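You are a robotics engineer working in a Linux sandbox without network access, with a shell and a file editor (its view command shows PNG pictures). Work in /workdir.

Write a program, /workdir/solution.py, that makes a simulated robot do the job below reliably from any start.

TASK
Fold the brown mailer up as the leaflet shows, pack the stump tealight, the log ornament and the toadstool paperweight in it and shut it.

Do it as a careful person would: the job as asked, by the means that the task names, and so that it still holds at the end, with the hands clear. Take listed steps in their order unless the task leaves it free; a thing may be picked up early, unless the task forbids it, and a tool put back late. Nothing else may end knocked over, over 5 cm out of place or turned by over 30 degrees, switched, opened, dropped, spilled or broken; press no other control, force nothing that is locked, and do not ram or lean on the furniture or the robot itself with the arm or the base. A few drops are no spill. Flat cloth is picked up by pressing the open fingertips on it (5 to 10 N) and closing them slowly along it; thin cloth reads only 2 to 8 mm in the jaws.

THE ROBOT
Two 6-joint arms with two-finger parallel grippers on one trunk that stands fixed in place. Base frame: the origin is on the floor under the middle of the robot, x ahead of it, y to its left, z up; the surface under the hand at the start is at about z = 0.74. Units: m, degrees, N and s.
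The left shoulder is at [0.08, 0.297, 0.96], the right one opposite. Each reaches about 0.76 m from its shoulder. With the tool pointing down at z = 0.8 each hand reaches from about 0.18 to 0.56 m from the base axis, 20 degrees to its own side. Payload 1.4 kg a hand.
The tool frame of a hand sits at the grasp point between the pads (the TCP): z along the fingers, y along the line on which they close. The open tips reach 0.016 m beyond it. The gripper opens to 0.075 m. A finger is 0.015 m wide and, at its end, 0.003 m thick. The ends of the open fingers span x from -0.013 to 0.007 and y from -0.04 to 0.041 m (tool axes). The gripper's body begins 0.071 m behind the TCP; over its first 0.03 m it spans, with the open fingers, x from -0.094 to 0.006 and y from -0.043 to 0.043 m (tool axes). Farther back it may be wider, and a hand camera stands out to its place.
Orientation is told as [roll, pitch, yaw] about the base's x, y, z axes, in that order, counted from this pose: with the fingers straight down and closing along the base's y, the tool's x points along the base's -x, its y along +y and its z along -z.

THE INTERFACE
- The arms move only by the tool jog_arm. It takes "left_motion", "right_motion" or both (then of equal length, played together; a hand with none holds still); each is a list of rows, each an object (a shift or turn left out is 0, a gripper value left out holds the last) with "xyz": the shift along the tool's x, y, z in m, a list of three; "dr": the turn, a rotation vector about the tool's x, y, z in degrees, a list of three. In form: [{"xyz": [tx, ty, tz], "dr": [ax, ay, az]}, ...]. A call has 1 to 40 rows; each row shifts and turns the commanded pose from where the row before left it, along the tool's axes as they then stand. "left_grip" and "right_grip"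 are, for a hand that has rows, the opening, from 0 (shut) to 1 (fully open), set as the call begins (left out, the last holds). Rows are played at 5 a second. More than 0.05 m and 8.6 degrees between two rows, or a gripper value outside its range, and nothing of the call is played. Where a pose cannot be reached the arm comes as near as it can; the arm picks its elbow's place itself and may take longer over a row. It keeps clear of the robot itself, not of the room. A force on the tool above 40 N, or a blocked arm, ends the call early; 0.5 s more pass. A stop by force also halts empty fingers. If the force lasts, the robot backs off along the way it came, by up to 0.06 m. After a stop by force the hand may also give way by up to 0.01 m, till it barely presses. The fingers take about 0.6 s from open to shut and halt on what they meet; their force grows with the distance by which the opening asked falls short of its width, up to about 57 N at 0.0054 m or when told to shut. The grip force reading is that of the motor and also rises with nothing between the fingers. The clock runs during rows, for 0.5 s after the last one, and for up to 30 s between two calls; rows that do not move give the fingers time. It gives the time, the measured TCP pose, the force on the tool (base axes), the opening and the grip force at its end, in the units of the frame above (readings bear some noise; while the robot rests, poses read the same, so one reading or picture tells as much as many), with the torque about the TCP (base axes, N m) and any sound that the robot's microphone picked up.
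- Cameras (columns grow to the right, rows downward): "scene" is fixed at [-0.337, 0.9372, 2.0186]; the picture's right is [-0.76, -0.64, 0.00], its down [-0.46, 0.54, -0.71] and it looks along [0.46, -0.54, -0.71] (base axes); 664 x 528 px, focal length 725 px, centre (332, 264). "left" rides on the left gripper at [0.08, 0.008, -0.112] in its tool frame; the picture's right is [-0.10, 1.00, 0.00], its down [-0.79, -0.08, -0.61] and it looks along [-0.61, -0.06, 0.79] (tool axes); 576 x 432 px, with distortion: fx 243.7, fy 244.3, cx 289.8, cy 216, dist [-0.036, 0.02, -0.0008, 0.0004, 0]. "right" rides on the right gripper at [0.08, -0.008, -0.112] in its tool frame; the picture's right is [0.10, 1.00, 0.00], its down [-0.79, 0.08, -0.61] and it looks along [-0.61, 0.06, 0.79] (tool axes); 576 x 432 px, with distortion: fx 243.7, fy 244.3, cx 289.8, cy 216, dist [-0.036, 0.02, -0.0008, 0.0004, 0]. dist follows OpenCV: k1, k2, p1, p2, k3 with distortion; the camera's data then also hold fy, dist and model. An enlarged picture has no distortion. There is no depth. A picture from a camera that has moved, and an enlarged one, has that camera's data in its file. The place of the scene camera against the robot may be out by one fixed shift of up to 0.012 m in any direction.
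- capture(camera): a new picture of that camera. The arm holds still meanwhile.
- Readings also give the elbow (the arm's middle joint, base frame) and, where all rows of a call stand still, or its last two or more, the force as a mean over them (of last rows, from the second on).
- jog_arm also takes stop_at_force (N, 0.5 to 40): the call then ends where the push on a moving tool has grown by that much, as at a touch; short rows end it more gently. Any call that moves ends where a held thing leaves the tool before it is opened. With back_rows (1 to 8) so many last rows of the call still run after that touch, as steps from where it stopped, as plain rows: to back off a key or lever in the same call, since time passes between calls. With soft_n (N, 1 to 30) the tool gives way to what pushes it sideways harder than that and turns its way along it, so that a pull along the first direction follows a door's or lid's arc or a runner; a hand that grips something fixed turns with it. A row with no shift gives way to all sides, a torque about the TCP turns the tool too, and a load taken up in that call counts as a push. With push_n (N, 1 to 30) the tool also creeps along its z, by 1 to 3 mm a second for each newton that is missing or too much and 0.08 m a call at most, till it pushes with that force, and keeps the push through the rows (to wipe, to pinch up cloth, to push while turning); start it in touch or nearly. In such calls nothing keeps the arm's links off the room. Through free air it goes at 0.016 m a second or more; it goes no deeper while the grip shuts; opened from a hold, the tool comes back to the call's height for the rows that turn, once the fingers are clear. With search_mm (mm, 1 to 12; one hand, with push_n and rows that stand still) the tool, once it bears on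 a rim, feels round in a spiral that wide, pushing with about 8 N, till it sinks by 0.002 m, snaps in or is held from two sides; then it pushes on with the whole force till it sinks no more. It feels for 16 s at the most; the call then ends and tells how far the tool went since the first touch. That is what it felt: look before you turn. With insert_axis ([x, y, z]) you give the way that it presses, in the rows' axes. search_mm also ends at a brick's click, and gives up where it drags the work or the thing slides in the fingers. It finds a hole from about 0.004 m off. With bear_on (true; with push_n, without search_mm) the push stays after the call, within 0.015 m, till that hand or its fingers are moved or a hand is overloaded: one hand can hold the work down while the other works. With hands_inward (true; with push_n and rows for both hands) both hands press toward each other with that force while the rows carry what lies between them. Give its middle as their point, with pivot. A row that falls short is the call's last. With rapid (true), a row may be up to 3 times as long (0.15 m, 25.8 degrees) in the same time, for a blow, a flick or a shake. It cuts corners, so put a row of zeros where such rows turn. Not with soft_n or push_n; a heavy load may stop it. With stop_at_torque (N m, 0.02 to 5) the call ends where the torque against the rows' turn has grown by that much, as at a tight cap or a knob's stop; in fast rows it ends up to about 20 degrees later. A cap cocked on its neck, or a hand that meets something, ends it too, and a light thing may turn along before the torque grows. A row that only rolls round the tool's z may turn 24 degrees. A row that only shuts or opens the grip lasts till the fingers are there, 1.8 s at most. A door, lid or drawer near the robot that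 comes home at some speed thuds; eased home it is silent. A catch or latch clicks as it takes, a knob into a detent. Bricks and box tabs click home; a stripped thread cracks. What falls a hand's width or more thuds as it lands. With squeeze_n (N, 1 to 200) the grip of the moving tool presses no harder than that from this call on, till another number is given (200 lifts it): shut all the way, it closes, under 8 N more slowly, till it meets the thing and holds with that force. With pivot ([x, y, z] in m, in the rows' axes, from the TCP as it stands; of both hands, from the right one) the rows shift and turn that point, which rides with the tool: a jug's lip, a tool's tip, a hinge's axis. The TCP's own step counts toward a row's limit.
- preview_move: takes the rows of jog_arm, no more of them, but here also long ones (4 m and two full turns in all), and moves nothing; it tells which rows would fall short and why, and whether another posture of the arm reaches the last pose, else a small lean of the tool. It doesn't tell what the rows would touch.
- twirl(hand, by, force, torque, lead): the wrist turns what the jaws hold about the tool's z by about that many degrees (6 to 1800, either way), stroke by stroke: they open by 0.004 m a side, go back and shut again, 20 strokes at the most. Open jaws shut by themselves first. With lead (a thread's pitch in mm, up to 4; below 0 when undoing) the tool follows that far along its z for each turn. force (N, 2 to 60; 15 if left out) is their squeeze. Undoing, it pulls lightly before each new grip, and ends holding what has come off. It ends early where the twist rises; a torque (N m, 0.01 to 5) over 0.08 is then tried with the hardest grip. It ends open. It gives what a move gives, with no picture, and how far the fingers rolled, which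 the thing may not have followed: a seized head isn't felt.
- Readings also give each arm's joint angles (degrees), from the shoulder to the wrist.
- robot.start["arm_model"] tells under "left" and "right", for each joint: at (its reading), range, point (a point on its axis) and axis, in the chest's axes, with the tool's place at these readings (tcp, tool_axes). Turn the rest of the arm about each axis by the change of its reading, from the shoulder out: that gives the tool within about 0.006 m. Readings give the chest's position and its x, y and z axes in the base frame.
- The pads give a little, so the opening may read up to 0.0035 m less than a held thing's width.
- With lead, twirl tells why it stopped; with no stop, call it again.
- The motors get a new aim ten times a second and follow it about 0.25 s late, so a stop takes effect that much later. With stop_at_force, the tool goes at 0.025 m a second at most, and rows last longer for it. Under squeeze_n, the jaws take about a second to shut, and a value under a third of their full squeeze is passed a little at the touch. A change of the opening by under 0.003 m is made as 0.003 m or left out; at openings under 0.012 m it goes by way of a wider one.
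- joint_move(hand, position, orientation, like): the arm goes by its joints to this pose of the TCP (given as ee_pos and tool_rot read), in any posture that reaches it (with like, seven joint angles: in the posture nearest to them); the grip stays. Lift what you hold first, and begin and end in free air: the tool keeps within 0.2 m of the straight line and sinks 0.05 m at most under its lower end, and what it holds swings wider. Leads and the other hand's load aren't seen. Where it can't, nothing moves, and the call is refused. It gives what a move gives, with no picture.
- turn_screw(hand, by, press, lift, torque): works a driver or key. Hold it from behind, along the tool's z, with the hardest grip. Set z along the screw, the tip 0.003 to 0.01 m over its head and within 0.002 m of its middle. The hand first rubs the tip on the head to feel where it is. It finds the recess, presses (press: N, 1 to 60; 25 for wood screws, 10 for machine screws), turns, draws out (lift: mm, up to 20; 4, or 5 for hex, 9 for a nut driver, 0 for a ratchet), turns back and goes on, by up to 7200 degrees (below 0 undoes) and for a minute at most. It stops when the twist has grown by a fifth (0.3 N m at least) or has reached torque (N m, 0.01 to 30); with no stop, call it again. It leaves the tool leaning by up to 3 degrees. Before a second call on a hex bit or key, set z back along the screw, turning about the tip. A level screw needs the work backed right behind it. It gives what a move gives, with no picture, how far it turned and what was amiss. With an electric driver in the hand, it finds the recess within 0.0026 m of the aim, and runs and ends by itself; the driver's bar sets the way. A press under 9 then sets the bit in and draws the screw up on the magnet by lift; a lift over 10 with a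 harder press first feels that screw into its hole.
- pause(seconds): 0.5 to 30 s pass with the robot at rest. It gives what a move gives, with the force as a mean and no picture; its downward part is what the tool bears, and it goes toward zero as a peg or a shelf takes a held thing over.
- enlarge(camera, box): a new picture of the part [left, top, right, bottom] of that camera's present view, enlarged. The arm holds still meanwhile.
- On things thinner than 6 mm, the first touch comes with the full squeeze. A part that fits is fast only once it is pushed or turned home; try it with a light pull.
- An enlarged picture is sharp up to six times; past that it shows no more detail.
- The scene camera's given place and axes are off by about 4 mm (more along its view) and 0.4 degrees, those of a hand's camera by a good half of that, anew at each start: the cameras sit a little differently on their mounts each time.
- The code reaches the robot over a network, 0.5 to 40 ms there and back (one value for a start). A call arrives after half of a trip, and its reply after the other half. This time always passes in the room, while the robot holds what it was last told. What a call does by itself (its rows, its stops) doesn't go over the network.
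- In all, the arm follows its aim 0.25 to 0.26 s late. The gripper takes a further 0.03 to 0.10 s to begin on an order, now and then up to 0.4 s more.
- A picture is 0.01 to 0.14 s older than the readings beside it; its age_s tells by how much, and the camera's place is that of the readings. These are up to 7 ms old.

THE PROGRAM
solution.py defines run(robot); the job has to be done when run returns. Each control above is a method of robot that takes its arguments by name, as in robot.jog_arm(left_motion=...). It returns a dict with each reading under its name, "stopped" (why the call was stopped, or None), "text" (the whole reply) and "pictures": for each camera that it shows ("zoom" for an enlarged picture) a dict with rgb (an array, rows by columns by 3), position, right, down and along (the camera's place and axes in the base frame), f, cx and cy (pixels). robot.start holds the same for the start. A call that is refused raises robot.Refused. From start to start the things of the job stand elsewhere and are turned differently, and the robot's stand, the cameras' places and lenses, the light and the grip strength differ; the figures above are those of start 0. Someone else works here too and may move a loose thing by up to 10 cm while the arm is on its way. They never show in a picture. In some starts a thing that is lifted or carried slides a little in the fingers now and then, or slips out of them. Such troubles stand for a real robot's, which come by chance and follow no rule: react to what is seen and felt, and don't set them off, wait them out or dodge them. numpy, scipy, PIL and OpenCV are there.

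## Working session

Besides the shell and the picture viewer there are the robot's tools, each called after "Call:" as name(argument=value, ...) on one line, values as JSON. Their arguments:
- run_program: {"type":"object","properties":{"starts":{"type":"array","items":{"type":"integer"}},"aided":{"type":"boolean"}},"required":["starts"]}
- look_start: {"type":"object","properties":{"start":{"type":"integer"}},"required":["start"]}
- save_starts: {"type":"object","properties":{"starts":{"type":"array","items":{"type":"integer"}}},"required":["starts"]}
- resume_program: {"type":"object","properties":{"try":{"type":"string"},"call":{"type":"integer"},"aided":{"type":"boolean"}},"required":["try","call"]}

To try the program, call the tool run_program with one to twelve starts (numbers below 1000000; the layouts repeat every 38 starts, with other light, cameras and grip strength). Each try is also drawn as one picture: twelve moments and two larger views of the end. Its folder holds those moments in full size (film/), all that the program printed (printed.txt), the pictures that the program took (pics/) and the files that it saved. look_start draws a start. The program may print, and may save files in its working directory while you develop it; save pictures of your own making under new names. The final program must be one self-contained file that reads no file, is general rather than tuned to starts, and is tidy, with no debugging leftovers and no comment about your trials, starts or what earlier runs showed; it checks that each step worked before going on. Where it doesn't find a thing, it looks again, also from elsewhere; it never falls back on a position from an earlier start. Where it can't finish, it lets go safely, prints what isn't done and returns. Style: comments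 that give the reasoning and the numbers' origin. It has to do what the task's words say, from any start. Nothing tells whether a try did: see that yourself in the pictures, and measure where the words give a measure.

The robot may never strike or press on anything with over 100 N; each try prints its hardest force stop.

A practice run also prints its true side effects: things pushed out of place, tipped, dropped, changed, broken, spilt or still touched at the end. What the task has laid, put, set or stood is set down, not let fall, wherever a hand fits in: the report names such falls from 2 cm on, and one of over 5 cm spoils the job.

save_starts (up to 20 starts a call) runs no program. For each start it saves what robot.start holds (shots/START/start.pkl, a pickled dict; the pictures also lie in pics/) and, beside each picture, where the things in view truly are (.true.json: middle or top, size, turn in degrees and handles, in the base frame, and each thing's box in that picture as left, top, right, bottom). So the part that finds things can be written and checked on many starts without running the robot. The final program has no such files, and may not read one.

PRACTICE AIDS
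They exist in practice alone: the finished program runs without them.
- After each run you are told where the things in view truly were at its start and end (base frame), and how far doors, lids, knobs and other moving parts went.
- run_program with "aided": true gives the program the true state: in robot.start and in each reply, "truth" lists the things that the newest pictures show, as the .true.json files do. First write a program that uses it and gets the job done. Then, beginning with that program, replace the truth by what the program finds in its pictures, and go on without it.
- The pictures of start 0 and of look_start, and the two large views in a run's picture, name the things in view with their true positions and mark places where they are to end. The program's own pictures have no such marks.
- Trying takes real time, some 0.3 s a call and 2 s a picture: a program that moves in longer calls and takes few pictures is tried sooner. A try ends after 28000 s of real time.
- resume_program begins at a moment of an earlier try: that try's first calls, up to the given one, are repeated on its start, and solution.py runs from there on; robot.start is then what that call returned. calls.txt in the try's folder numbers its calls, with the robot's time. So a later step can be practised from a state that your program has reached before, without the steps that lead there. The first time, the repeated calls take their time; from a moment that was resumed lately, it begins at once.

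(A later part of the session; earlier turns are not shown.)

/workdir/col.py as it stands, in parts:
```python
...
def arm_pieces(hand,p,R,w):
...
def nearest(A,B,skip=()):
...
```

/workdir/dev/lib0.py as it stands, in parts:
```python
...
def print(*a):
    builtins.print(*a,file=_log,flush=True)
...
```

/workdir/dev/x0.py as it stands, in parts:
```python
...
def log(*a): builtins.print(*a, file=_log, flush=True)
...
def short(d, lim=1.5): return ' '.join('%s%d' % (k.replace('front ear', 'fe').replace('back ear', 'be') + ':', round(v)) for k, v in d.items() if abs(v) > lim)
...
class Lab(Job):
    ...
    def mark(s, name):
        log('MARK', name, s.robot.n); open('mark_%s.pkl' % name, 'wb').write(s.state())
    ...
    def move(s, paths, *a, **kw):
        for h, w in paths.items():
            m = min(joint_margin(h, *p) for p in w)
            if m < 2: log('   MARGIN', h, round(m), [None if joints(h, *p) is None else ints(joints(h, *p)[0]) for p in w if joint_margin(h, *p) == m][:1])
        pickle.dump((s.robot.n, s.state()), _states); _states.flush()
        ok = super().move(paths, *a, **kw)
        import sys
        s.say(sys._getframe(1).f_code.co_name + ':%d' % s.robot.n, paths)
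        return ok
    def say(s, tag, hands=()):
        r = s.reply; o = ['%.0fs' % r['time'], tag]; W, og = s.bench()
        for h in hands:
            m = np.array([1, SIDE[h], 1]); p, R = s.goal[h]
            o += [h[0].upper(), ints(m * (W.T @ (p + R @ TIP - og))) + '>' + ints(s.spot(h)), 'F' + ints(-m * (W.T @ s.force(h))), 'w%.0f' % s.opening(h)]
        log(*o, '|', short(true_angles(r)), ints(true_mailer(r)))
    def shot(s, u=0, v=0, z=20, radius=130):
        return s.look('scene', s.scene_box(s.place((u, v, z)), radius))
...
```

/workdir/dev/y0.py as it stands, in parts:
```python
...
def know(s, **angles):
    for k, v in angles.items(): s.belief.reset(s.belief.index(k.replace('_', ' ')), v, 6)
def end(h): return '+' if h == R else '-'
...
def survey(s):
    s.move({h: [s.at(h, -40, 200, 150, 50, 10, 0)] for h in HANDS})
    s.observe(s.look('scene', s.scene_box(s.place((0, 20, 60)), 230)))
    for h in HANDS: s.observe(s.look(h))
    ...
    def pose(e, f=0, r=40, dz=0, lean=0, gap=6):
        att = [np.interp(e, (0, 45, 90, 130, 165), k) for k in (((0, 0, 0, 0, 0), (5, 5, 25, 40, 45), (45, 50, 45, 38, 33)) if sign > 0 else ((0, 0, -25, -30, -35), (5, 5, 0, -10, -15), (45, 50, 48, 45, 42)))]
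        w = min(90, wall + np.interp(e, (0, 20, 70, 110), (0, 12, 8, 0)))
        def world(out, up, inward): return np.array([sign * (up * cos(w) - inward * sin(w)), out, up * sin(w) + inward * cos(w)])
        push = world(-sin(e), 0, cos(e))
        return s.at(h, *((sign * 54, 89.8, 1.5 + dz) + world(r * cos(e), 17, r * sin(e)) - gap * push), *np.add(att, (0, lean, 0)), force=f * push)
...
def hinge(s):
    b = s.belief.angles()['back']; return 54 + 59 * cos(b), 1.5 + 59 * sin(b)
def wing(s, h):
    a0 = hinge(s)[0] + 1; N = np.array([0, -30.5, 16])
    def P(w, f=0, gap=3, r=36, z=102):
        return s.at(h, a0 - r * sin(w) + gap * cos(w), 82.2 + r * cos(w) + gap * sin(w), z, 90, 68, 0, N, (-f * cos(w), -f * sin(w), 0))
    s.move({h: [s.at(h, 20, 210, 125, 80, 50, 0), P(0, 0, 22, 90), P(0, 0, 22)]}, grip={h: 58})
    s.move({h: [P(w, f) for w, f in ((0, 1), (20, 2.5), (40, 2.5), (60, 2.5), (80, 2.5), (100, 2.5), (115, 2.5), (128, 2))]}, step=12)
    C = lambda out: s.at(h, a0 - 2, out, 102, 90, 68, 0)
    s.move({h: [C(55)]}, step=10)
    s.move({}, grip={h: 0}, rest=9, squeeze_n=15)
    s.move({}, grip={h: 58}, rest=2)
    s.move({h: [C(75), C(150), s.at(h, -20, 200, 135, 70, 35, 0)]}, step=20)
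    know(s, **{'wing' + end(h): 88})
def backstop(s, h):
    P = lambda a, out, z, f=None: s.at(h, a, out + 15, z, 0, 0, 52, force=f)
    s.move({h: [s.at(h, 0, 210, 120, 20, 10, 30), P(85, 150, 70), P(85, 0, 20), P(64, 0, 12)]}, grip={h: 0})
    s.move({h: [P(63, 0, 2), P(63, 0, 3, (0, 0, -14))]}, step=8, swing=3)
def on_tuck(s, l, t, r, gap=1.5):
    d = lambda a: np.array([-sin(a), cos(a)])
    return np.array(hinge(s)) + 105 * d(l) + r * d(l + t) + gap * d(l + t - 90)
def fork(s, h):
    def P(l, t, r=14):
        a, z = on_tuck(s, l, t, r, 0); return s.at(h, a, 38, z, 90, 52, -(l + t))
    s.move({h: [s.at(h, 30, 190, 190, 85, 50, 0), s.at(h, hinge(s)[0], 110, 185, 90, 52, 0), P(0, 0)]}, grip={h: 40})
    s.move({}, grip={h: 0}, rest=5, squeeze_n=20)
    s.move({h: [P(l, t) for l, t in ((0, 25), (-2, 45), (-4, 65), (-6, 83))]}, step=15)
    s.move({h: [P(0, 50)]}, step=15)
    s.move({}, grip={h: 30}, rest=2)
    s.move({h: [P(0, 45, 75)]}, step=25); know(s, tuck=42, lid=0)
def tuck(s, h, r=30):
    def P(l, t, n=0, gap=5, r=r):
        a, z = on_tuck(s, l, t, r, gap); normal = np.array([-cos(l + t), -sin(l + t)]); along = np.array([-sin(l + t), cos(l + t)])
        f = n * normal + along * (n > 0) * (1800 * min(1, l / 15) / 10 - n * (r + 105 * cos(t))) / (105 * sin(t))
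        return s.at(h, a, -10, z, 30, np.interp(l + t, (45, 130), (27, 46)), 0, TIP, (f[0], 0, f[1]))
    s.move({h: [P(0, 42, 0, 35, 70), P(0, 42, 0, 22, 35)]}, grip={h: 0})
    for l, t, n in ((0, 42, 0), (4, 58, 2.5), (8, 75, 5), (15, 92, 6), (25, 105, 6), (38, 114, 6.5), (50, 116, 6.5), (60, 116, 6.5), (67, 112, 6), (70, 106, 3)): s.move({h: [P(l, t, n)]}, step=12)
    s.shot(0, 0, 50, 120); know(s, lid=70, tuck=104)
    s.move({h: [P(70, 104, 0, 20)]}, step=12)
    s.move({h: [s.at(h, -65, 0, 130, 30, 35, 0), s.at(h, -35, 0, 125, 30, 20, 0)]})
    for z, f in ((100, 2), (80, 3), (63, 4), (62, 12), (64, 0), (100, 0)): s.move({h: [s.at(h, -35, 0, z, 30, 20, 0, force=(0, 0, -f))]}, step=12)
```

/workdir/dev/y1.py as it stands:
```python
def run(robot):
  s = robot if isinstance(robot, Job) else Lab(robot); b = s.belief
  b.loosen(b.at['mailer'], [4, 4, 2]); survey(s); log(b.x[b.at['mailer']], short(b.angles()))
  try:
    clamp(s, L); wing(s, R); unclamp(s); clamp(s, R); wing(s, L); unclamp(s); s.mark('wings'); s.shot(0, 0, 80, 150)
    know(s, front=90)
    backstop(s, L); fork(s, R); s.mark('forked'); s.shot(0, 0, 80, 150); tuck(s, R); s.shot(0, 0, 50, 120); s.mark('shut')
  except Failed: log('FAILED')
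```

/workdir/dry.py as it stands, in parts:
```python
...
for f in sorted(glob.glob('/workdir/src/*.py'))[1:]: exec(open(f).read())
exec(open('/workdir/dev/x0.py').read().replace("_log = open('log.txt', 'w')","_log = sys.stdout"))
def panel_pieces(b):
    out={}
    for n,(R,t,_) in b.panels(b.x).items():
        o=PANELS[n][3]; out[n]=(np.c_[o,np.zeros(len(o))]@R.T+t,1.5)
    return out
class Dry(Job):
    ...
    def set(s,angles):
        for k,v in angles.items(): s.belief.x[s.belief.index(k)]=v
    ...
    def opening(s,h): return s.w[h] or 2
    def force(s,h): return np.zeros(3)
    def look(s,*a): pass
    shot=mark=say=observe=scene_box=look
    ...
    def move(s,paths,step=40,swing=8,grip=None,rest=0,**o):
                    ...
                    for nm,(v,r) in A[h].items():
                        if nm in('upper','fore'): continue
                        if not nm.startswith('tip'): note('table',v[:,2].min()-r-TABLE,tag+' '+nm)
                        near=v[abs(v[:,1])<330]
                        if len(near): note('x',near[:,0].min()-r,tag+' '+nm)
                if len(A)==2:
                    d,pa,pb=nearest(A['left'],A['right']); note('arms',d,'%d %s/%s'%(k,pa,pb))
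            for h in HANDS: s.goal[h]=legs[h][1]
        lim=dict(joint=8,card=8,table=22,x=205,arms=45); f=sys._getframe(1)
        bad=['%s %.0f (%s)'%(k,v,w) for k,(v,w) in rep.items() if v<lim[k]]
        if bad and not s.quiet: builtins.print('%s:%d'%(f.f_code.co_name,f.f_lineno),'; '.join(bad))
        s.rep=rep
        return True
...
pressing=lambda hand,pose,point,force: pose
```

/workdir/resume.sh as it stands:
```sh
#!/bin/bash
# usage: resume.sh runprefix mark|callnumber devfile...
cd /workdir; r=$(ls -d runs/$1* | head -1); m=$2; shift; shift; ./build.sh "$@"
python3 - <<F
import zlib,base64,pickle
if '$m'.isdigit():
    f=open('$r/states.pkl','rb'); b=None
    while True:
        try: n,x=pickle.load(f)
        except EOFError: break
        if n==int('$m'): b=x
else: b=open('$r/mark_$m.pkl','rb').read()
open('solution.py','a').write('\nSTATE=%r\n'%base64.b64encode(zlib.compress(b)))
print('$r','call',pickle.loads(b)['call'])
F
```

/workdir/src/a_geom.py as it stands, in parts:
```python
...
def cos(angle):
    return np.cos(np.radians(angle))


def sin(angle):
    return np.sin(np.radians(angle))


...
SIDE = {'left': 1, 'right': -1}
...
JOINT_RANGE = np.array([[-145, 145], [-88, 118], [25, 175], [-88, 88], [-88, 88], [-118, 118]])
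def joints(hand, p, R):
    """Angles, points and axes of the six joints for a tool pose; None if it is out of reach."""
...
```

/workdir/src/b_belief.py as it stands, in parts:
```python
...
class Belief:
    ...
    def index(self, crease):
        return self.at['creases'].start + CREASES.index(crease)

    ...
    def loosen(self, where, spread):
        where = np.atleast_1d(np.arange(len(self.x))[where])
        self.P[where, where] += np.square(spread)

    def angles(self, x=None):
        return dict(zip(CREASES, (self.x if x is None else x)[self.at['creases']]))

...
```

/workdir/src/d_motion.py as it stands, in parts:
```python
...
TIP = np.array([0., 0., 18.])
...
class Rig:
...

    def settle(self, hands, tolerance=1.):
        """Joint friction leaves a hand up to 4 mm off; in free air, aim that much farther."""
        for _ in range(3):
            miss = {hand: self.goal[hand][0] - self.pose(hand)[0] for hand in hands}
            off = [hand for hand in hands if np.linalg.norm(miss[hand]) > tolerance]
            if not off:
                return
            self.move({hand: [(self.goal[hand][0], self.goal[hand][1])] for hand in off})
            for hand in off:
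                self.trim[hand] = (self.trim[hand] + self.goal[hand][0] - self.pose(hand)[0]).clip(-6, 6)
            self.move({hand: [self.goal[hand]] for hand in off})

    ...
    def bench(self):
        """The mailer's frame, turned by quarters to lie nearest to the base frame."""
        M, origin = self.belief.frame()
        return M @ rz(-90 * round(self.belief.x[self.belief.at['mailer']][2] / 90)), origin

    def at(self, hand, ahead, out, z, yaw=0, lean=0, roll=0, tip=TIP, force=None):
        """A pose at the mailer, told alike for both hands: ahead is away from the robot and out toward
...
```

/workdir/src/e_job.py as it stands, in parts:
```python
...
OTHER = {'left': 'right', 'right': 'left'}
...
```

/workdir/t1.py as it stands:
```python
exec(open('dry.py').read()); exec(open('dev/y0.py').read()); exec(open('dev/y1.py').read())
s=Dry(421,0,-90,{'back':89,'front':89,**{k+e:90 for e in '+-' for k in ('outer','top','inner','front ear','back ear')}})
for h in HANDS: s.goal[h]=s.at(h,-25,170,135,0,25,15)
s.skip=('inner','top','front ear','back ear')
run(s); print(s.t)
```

```bash
cd /workdir
python3 - <<'E'
s=open('src/d_motion.py').read()
old=s[s.index("    def settle("):s.index("    def look(")]
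new='''    def steer(self, hand, pose, tip, force, tolerance=3., reach=30., tries=2, others=None, **options):
        """Bring a point of the tool to its place in pose while it exerts about this force. Friction in
        the joints and the creases leaves it up to 25 mm behind; it then aims that much farther, up to
        reach. Returns by how much it still misses."""
        (W, _), mirror = self.bench(), np.array([1, SIDE[hand], 1])
        tip, command = mirror * tip, pressing(hand, pose, mirror * tip, W @ (mirror * force))
        paths = {hand: [command], **(others or {})}
        for attempt in range(tries + 1):
            self.move(paths, **options)
            p, R = self.pose(hand)
            miss = pose[0] + pose[1] @ tip - p - R @ tip
            if np.linalg.norm(miss) < tolerance or attempt == tries:
                return np.linalg.norm(miss)
            self.trim[hand] = (self.trim[hand] + miss).clip(-reach, reach)
            paths, options = {hand: [command]}, {}

    def relax(self, *hands):
        """Drop what steer has added, over the first rows of the next move."""
        for hand in hands:
            self.trim[hand] = np.zeros(3)

'''
s=s.replace(old,new); open('src/d_motion.py','w').write(s)
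s=open('dev/y0.py').read()
s=s[:s.index("def wing(s, h):")]+'''def wing(s, h):
    a0 = hinge(s)[0] + 1; N = np.array([0, -30.5, 16])
    P = lambda w, gap=3, r=36: s.at(h, a0 - r * sin(w) + gap * cos(w), 82.2 + r * cos(w) + gap * sin(w), 102, 90, 68, 0, N)
    s.move({h: [s.at(h, 20, 210, 125, 80, 50, 0), P(0, 22, 90), P(0, 22)]}, grip={h: 58})
    for w in (15, 45, 75, 105, 128): s.steer(h, P(w), N, (-3 * cos(w), -3 * sin(w), 0), 5, step=14)
    C = lambda out: s.at(h, a0 - 2, out, 102, 90, 68, 0)
    s.relax(h); s.move({h: [C(52)]}, step=10)
    s.move({}, grip={h: 0}, rest=9, squeeze_n=15); log('   wing pinch', s.opening(h))
    s.move({}, grip={h: 58}, rest=2)
    s.move({h: [C(75), C(150), s.at(h, -20, 200, 135, 70, 35, 0)]}, step=20)
    know(s, **{'wing' + end(h): 92})
def d2(a): return np.array([-sin(a), cos(a)])
def on_tuck(s, l, t, r, gap=1.5):
    return np.array(hinge(s)) + 105 * d2(l) + r * d2(l + t) + gap * d2(l + t - 90)
def shut(s, h, r=29):
    g = OTHER[h]
    def P(l, t, roll, tip=TIP, gap=0, r=r, f=None):
        a, z = on_tuck(s, l, t, r, gap); return s.at(h, a, 8, z, 90, 50, -roll, tip, f)
    s.move({h: [s.at(h, 30, 190, 205, 85, 50, 0), s.at(h, hinge(s)[0], 110, 200, 90, 50, 0), P(0, 0, 0)], g: [s.at(g, 20, 190, 150, 20, 10, 35)]}, grip={h: 40, g: 0})
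    s.move({}, grip={h: 0}, rest=5, squeeze_n=25); log('   tuck pinch', s.opening(h))
    s.move({h: [P(0, t, t, f=(1, 0, -7)) for t in (0, 20, 40, 58, 72)]}, step=15)
    U = np.array([0, 18.5, 16])
    def force(l, t, helped=0):
        n = 190 / r; T = (1 - helped) * (200 * min(1, l / 15) - n * (r + 105 * cos(t))) / (105 * sin(t))
        f = n * d2(l + t + 90) + T * d2(l + t); return f[0], 0, f[1]
    s.move({h: [P(0, 72, 68, U, 2, f=(1, 0, -4))]}, grip={h: 35}, step=10, rest=1)
    for l, t in ((4, 88), (14, 100), (26, 106), (36, 108)): s.steer(h, P(l, t, 62, U, 2), U, force(l, t), 3, step=12)
    s.mark('half'); s.shot(0, 0, 80, 120)
    K = np.array([4, 0, 16])
    def A(l, f=0, gap=2, sa=28):
        a, z = np.array(hinge(s)) + sa * d2(l) + gap * d2(l - 90); n = f * d2(l + 90)
        return s.at(g, a, 5, z, 0, 0, 48, K, (n[0], 0, n[1]))
    s.move({g: [s.at(g, 65, 130, 130, 0, 0, 48), A(36, 0, 25), A(36, 0, 4)]}, step=25)
    for l, t, f in ((40, 114, 6), (50, 118, 9), (60, 118, 10), (67, 114, 10), (72, 110, 10)):
        s.steer(h, P(l, t, 62, U, 2), U, force(l, t, 1), 3, others={g: [A(l, f)]}, step=12)
    s.mark('entered')
    s.relax(h); s.move({h: [P(72, 108, 62, U, 25, r - 8)], g: [A(76, 10)]}, step=12)
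    s.move({h: [s.at(h, -100, 90, 110, 80, 45, -35)], g: [A(90, 14)]}, step=25); know(s, lid=90, tuck=90)
    s.move({h: [s.at(h, -35, 60, 110, 45, 25, 0), s.at(h, -35, 20, 75, 45, 25, 0)]}, grip={h: 0})
    for f in (3, 12): s.move({h: [s.at(h, -35, 20, 62, 45, 25, 0, force=(0, 0, -f))]}, step=12)
    s.move({g: [A(90, 0, 4), A(90, 0, 40), s.at(g, 0, 200, 150, 30, 10, 20)]})
    s.move({h: [s.at(h, -35, 20, 66, 45, 25, 0)]}, step=8, rest=3)
    s.move({h: [s.at(h, -35, 40, 110, 45, 25, 0), s.at(h, -40, 200, 150, 50, 10, 0)]}, rest=10)
'''
open('dev/y0.py','w').write(s)
s=open('dev/y1.py').read()
s=s.replace("backstop(s, L); fork(s, R); s.mark('forked'); s.shot(0, 0, 80, 150); tuck(s, R);","b.loosen(b.at['mailer'], [4, 4, 2]); survey(s); log(b.x[b.at['mailer']], short(b.angles())); shut(s, R);")
open('dev/y1.py','w').write(s)
s=open('dev/x0.py').read()
s=s.replace("s.say(sys._getframe(1).f_code.co_name + ':%d' % s.robot.n, paths)","f = sys._getframe(1); f = f.f_back if f.f_code.co_name == 'steer' else f\n        s.say(f.f_code.co_name + ':%d' % s.robot.n, paths)")
open('dev/x0.py','w').write(s)
s=open('dry.py').read()
s=s.replace("f=sys._getframe(1)","f=sys._getframe(1); f=f.f_back if f.f_code.co_name=='steer' else f")
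open('dry.py','w').write(s)
E
sed -i "s/s.skip=('inner','top','front ear','back ear')/s.skip=('inner','top','front ear','back ear','lid','tuck','wing')/" t1.py; python3 t1.py | cut -c1-200;  ./resume.sh 045_start22 sides y0 y1
```

```text
[421.   0. -90.] front:89 back:89 fe+:90 be+:90 outer+:90 top+:90 inner+:90 fe-:90 be-:90 outer-:90 top-:90 inner-:90
   wing pinch 2
   wing pinch 2
[421.   0. -90.] front:90 back:89 fe+:90 be+:90 wing+:92 outer+:90 top+:90 inner+:90 fe-:90 be-:90 wing-:92 outer-:90 top-:90 inner-:90
   tuck pinch 2
shut:189 x 191 (r0 j4)
shut:189 x 176 (r0 j4)
shut:189 x 165 (r0 j4)
shut:197 x 164 (r0 j4)
shut:197 joint 4 (r0 J4); x 158 (r0 j4)
shut:197 joint -2 (r0 J4); x 153 (r0 j4)
shut:197 joint -5 (r0 J4); x 150 (r0 j4)
shut:197 joint -8 (r0 J4); x 147 (r0 j4)
shut:199 joint -10 (r0 J4); x 127 (r0 j4)
shut:200 joint -1 (r0 J4); x 124 (r0 j4)
shut:201 x 152 (r0 j4); arms 44 (1 plate/root+)
shut:202 arms 36 (0 plate/root-)
shut:202 arms 36 (0 plate/root-)
shut:203 arms 29 (1 plate/root-)
92.40000000000015
runs/045_start22 call 231
```

```bash
cd /workdir && cat > t2.py <<'E'
exec(open('dry.py').read()); exec(open('dev/y0.py').read())
s=Dry(421,0,-90,{'back':89,'front':89,'wing+':92,'wing-':92,**{k+e:90 for e in '+-' for k in ('outer','top','inner','front ear','back ear')}})
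U=np.array([0,18.5,16])
for out,lean in ((8,50),(8,60),(20,66)):
  for l,t,rolls in ((0,0,(0,)),(0,72,(60,72)),(14,100,(35,50,60)),(36,108,(20,30,45)),(60,118,(20,30,40)),(72,110,(20,30,40))):
    o=[]
    for roll in rolls:
        a,z=on_tuck(s,l,t,29,2 if l else 0); p=s.at(R,a,out,z,90,lean,-roll,U if l else TIP); J=joints(R,*p)
        m=np.minimum(J[0]-JOINT_RANGE[:,0],JOINT_RANGE[:,1]-J[0]); A=arm_pieces(R,*p,35 if l else 3); s.set({'tuck':t,'lid':l})
        x=min((v[:,0].min()-r,k,v[:,1].mean(),v[:,2].mean()) for k,(v,r) in A.items() if k not in('upper','fore'))
        d=nearest(A,panel_pieces(s.belief),skip=('tip+','tip-'))
        o.append('%d:J%d %d x%d(%s y%d z%d) c%d %s/%s'%(roll,m.argmin()+1,m.min(),*x,*d))
    print(out,lean,l,t,' | '.join(o))
E
python3 t2.py; grep -h "body\|trunk\|itself" runs/0*/log.txt | cut -c1-200 | sort | uniq -c | sort -rn | head
```

```text
8 50 0 0 0:J4 42 x408(j5 y-129 z1076) c8 root-/tuck
8 50 0 72 60:J3 34 x223(j4 y-160 z1015) c10 root+/tuck | 72:J4 21 x209(j4 y-163 z976) c10 root-/tuck
8 50 14 100 35:J3 40 x236(j4 y-153 z1048) c31 root+/tuck | 50:J3 30 x206(j4 y-159 z1007) c27 root+/tuck | 60:J3 26 x192(j4 y-163 z976) c25 root+/tuck
8 50 36 108 20:J3 43 x247(j4 y-148 z1050) c18 root-/lid | 30:J3 35 x221(j4 y-154 z1030) c23 root-/tuck | 45:J3 26 x189(j4 y-161 z991) c30 root-/tuck
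8 50 60 118 20:J3 37 x234(j4 y-150 z1011) c3 root-/lid | 30:J3 30 x208(j4 y-155 z990) c6 root-/tuck | 40:J3 25 x186(j4 y-160 z966) c11 root-/tuck
8 50 72 110 20:J3 35 x227(j4 y-150 z990) c2 root-/lid | 30:J3 28 x201(j4 y-156 z970) c5 root-/lid | 40:J3 24 x179(j4 y-161 z945) c9 root-/lid
8 60 0 0 0:J5 33 x406(j4 y-158 z1128) c0 root-/tuck
8 60 0 72 60:J3 33 x239(j4 y-180 z1001) c2 root+/tuck | 72:J4 18 x226(j4 y-182 z967) c2 root-/tuck
8 60 14 100 35:J3 36 x244(j4 y-175 z1025) c23 root-/tuck | 50:J3 29 x218(j4 y-179 z989) c20 root+/tuck | 60:J4 20 x207(j4 y-182 z962) c18 root-/tuck
8 60 36 108 20:J3 38 x249(j4 y-172 z1024) c10 root-/tuck | 30:J3 32 x226(j4 y-176 z1006) c15 root-/tuck | 45:J3 24 x199(j4 y-181 z972) c21 root-/tuck
8 60 60 118 20:J3 33 x235(j4 y-173 z985) c-1 root-/tuck | 30:J3 28 x213(j4 y-177 z966) c-1 root-/tuck | 40:J3 23 x194(j4 y-181 z944) c3 root-/tuck
8 60 72 110 20:J3 31 x228(j4 y-174 z964) c-1 root-/lid | 30:J3 26 x206(j4 y-178 z945) c-1 root-/tuck | 40:J4 17 x188(j4 y-182 z924) c1 root-/tuck
20 66 0 0 0:J5 27 x403(j4 y-182 z1111) c3 root-/tuck
20 66 0 72 60:J4 32 x249(j4 y-199 z992) c4 root+/tuck | 72:J4 16 x238(j4 y-201 z962) c4 root-/tuck
20 66 14 100 35:J3 34 x249(j4 y-195 z1011) c17 root-/tuck | 50:J3 28 x227(j4 y-199 z978) c15 root-/tuck | 60:J4 16 x217(j4 y-201 z953) c14 root-/tuck
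20 66 36 108 20:J3 35 x251(j4 y-193 z1008) c5 root-/tuck | 30:J3 29 x231(j4 y-197 z990) c10 root-/tuck | 45:J3 23 x206(j4 y-201 z959) c15 root-/tuck
20 66 60 118 20:J3 30 x237(j4 y-195 z968) c-1 root-/tuck | 30:J3 26 x217(j4 y-198 z951) c-1 root-/tuck | 40:J4 17 x200(j4 y-201 z930) c0 root-/tuck
20 66 72 110 20:J3 29 x230(j4 y-195 z947) c-1 root-/lid | 30:J4 24 x210(j4 y-199 z930) c-1 root-/tuck | 40:J4 10 x194(j4 y-202 z910) c-1 root-/tuck
      1    #46 jog_arm 15 right hand out of reach, approached as far as the arm can: row 13 (row 13: the arm would meet the robot's body; short by 0.009 m and 0.0 degrees)
      1    #44 jog_arm 15 right hand out of reach, approached as far as the arm can: row 1 (row 1: the arm would meet the robot's body; short by 0.009 m and 0.0 degrees)
      1    #43 jog_arm 14 right hand out of reach, approached as far as the arm can: row 12 (row 12: the arm would meet the robot's body; short by 0.009 m and 0.0 degrees)
      1    #41 jog_arm 14 right hand out of reach, approached as far as the arm can: row 1 (row 1: the arm would meet the robot's body; short by 0.009 m and 0.0 degrees)
      1    #40 jog_arm 13 right hand out of reach, approached as far as the arm can: row 11 (row 11: the arm would meet the robot's body; short by 0.01 m and 0.0 degrees)
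      1    #38 jog_arm 13 right hand out of reach, approached as far as the arm can: row 1 (row 1: the arm would meet the robot's body; short by 0.008 m and 0.0 degrees)
      1    #37 jog_arm 11 right hand out of reach, approached as far as the arm can: row 9 (row 9: the arm would meet the robot's body; short by 0.01 m and 0.0 degrees)
      1    #35 jog_arm 12 right hand out of reach, approached as far as the arm can: row 1 (row 1: the arm would meet the robot's body; short by 0.008 m and 0.0 degrees)
      1    #34 jog_arm 10 right hand out of reach, approached as far as the arm can: row 8 (row 8: the arm would meet the robot's body; short by 0.011 m and 0.0 degrees)
      1    #32 jog_arm 12 right hand out of reach, approached as far as the arm can: row 2 (row 2: the arm would meet the robot's body; short by 0.005 m and 2.0 degrees)
```

```bash
cd /workdir && ls && cat dev/y1.py && wc -l src/*.py dev/*.py
```

```text
L
LL
__pycache__
build.sh
col.py
dev
dry.py
fit0.py
fit1.py
fit2.py
fit3.py
fits.pkl
geo.py
model.py
mont.py
pics
rect.py
resume.sh
runs
sheet.py
shots
solution.py
src
start0
t1.py
t2.py
t_find.py
t_probe.py
t_stiff.py
t_table.py
v
vw.py
def run(robot):
  s = robot if isinstance(robot, Job) else Lab(robot); b = s.belief
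  b.loosen(b.at['mailer'], [4, 4, 2]); survey(s); log(b.x[b.at['mailer']], short(b.angles()))
  try:
    clamp(s, L); wing(s, R); unclamp(s); clamp(s, R); wing(s, L); unclamp(s); s.mark('wings'); s.shot(0, 0, 80, 150)
    know(s, front=90)
    b.loosen(b.at['mailer'], [4, 4, 2]); survey(s); log(b.x[b.at['mailer']], short(b.angles())); shut(s, R); s.shot(0, 0, 50, 120); s.mark('shut')
  except Failed: log('FAILED')
  209 src/a_geom.py
  120 src/b_belief.py
  213 src/c_vision.py
  179 src/d_motion.py
  102 src/e_job.py
   25 dev/e1.py
   17 dev/e2.py
   19 dev/e3.py
   43 dev/e4.py
   20 dev/e5.py
   30 dev/kin.py
   80 dev/lib0.py
   57 dev/mailer.py
   79 dev/x0.py
   48 dev/x1.py
   20 dev/x2.py
   26 dev/x3.py
   27 dev/x4.py
   36 dev/x5.py
  205 dev/y0.py
    8 dev/y1.py
 1563 total
```

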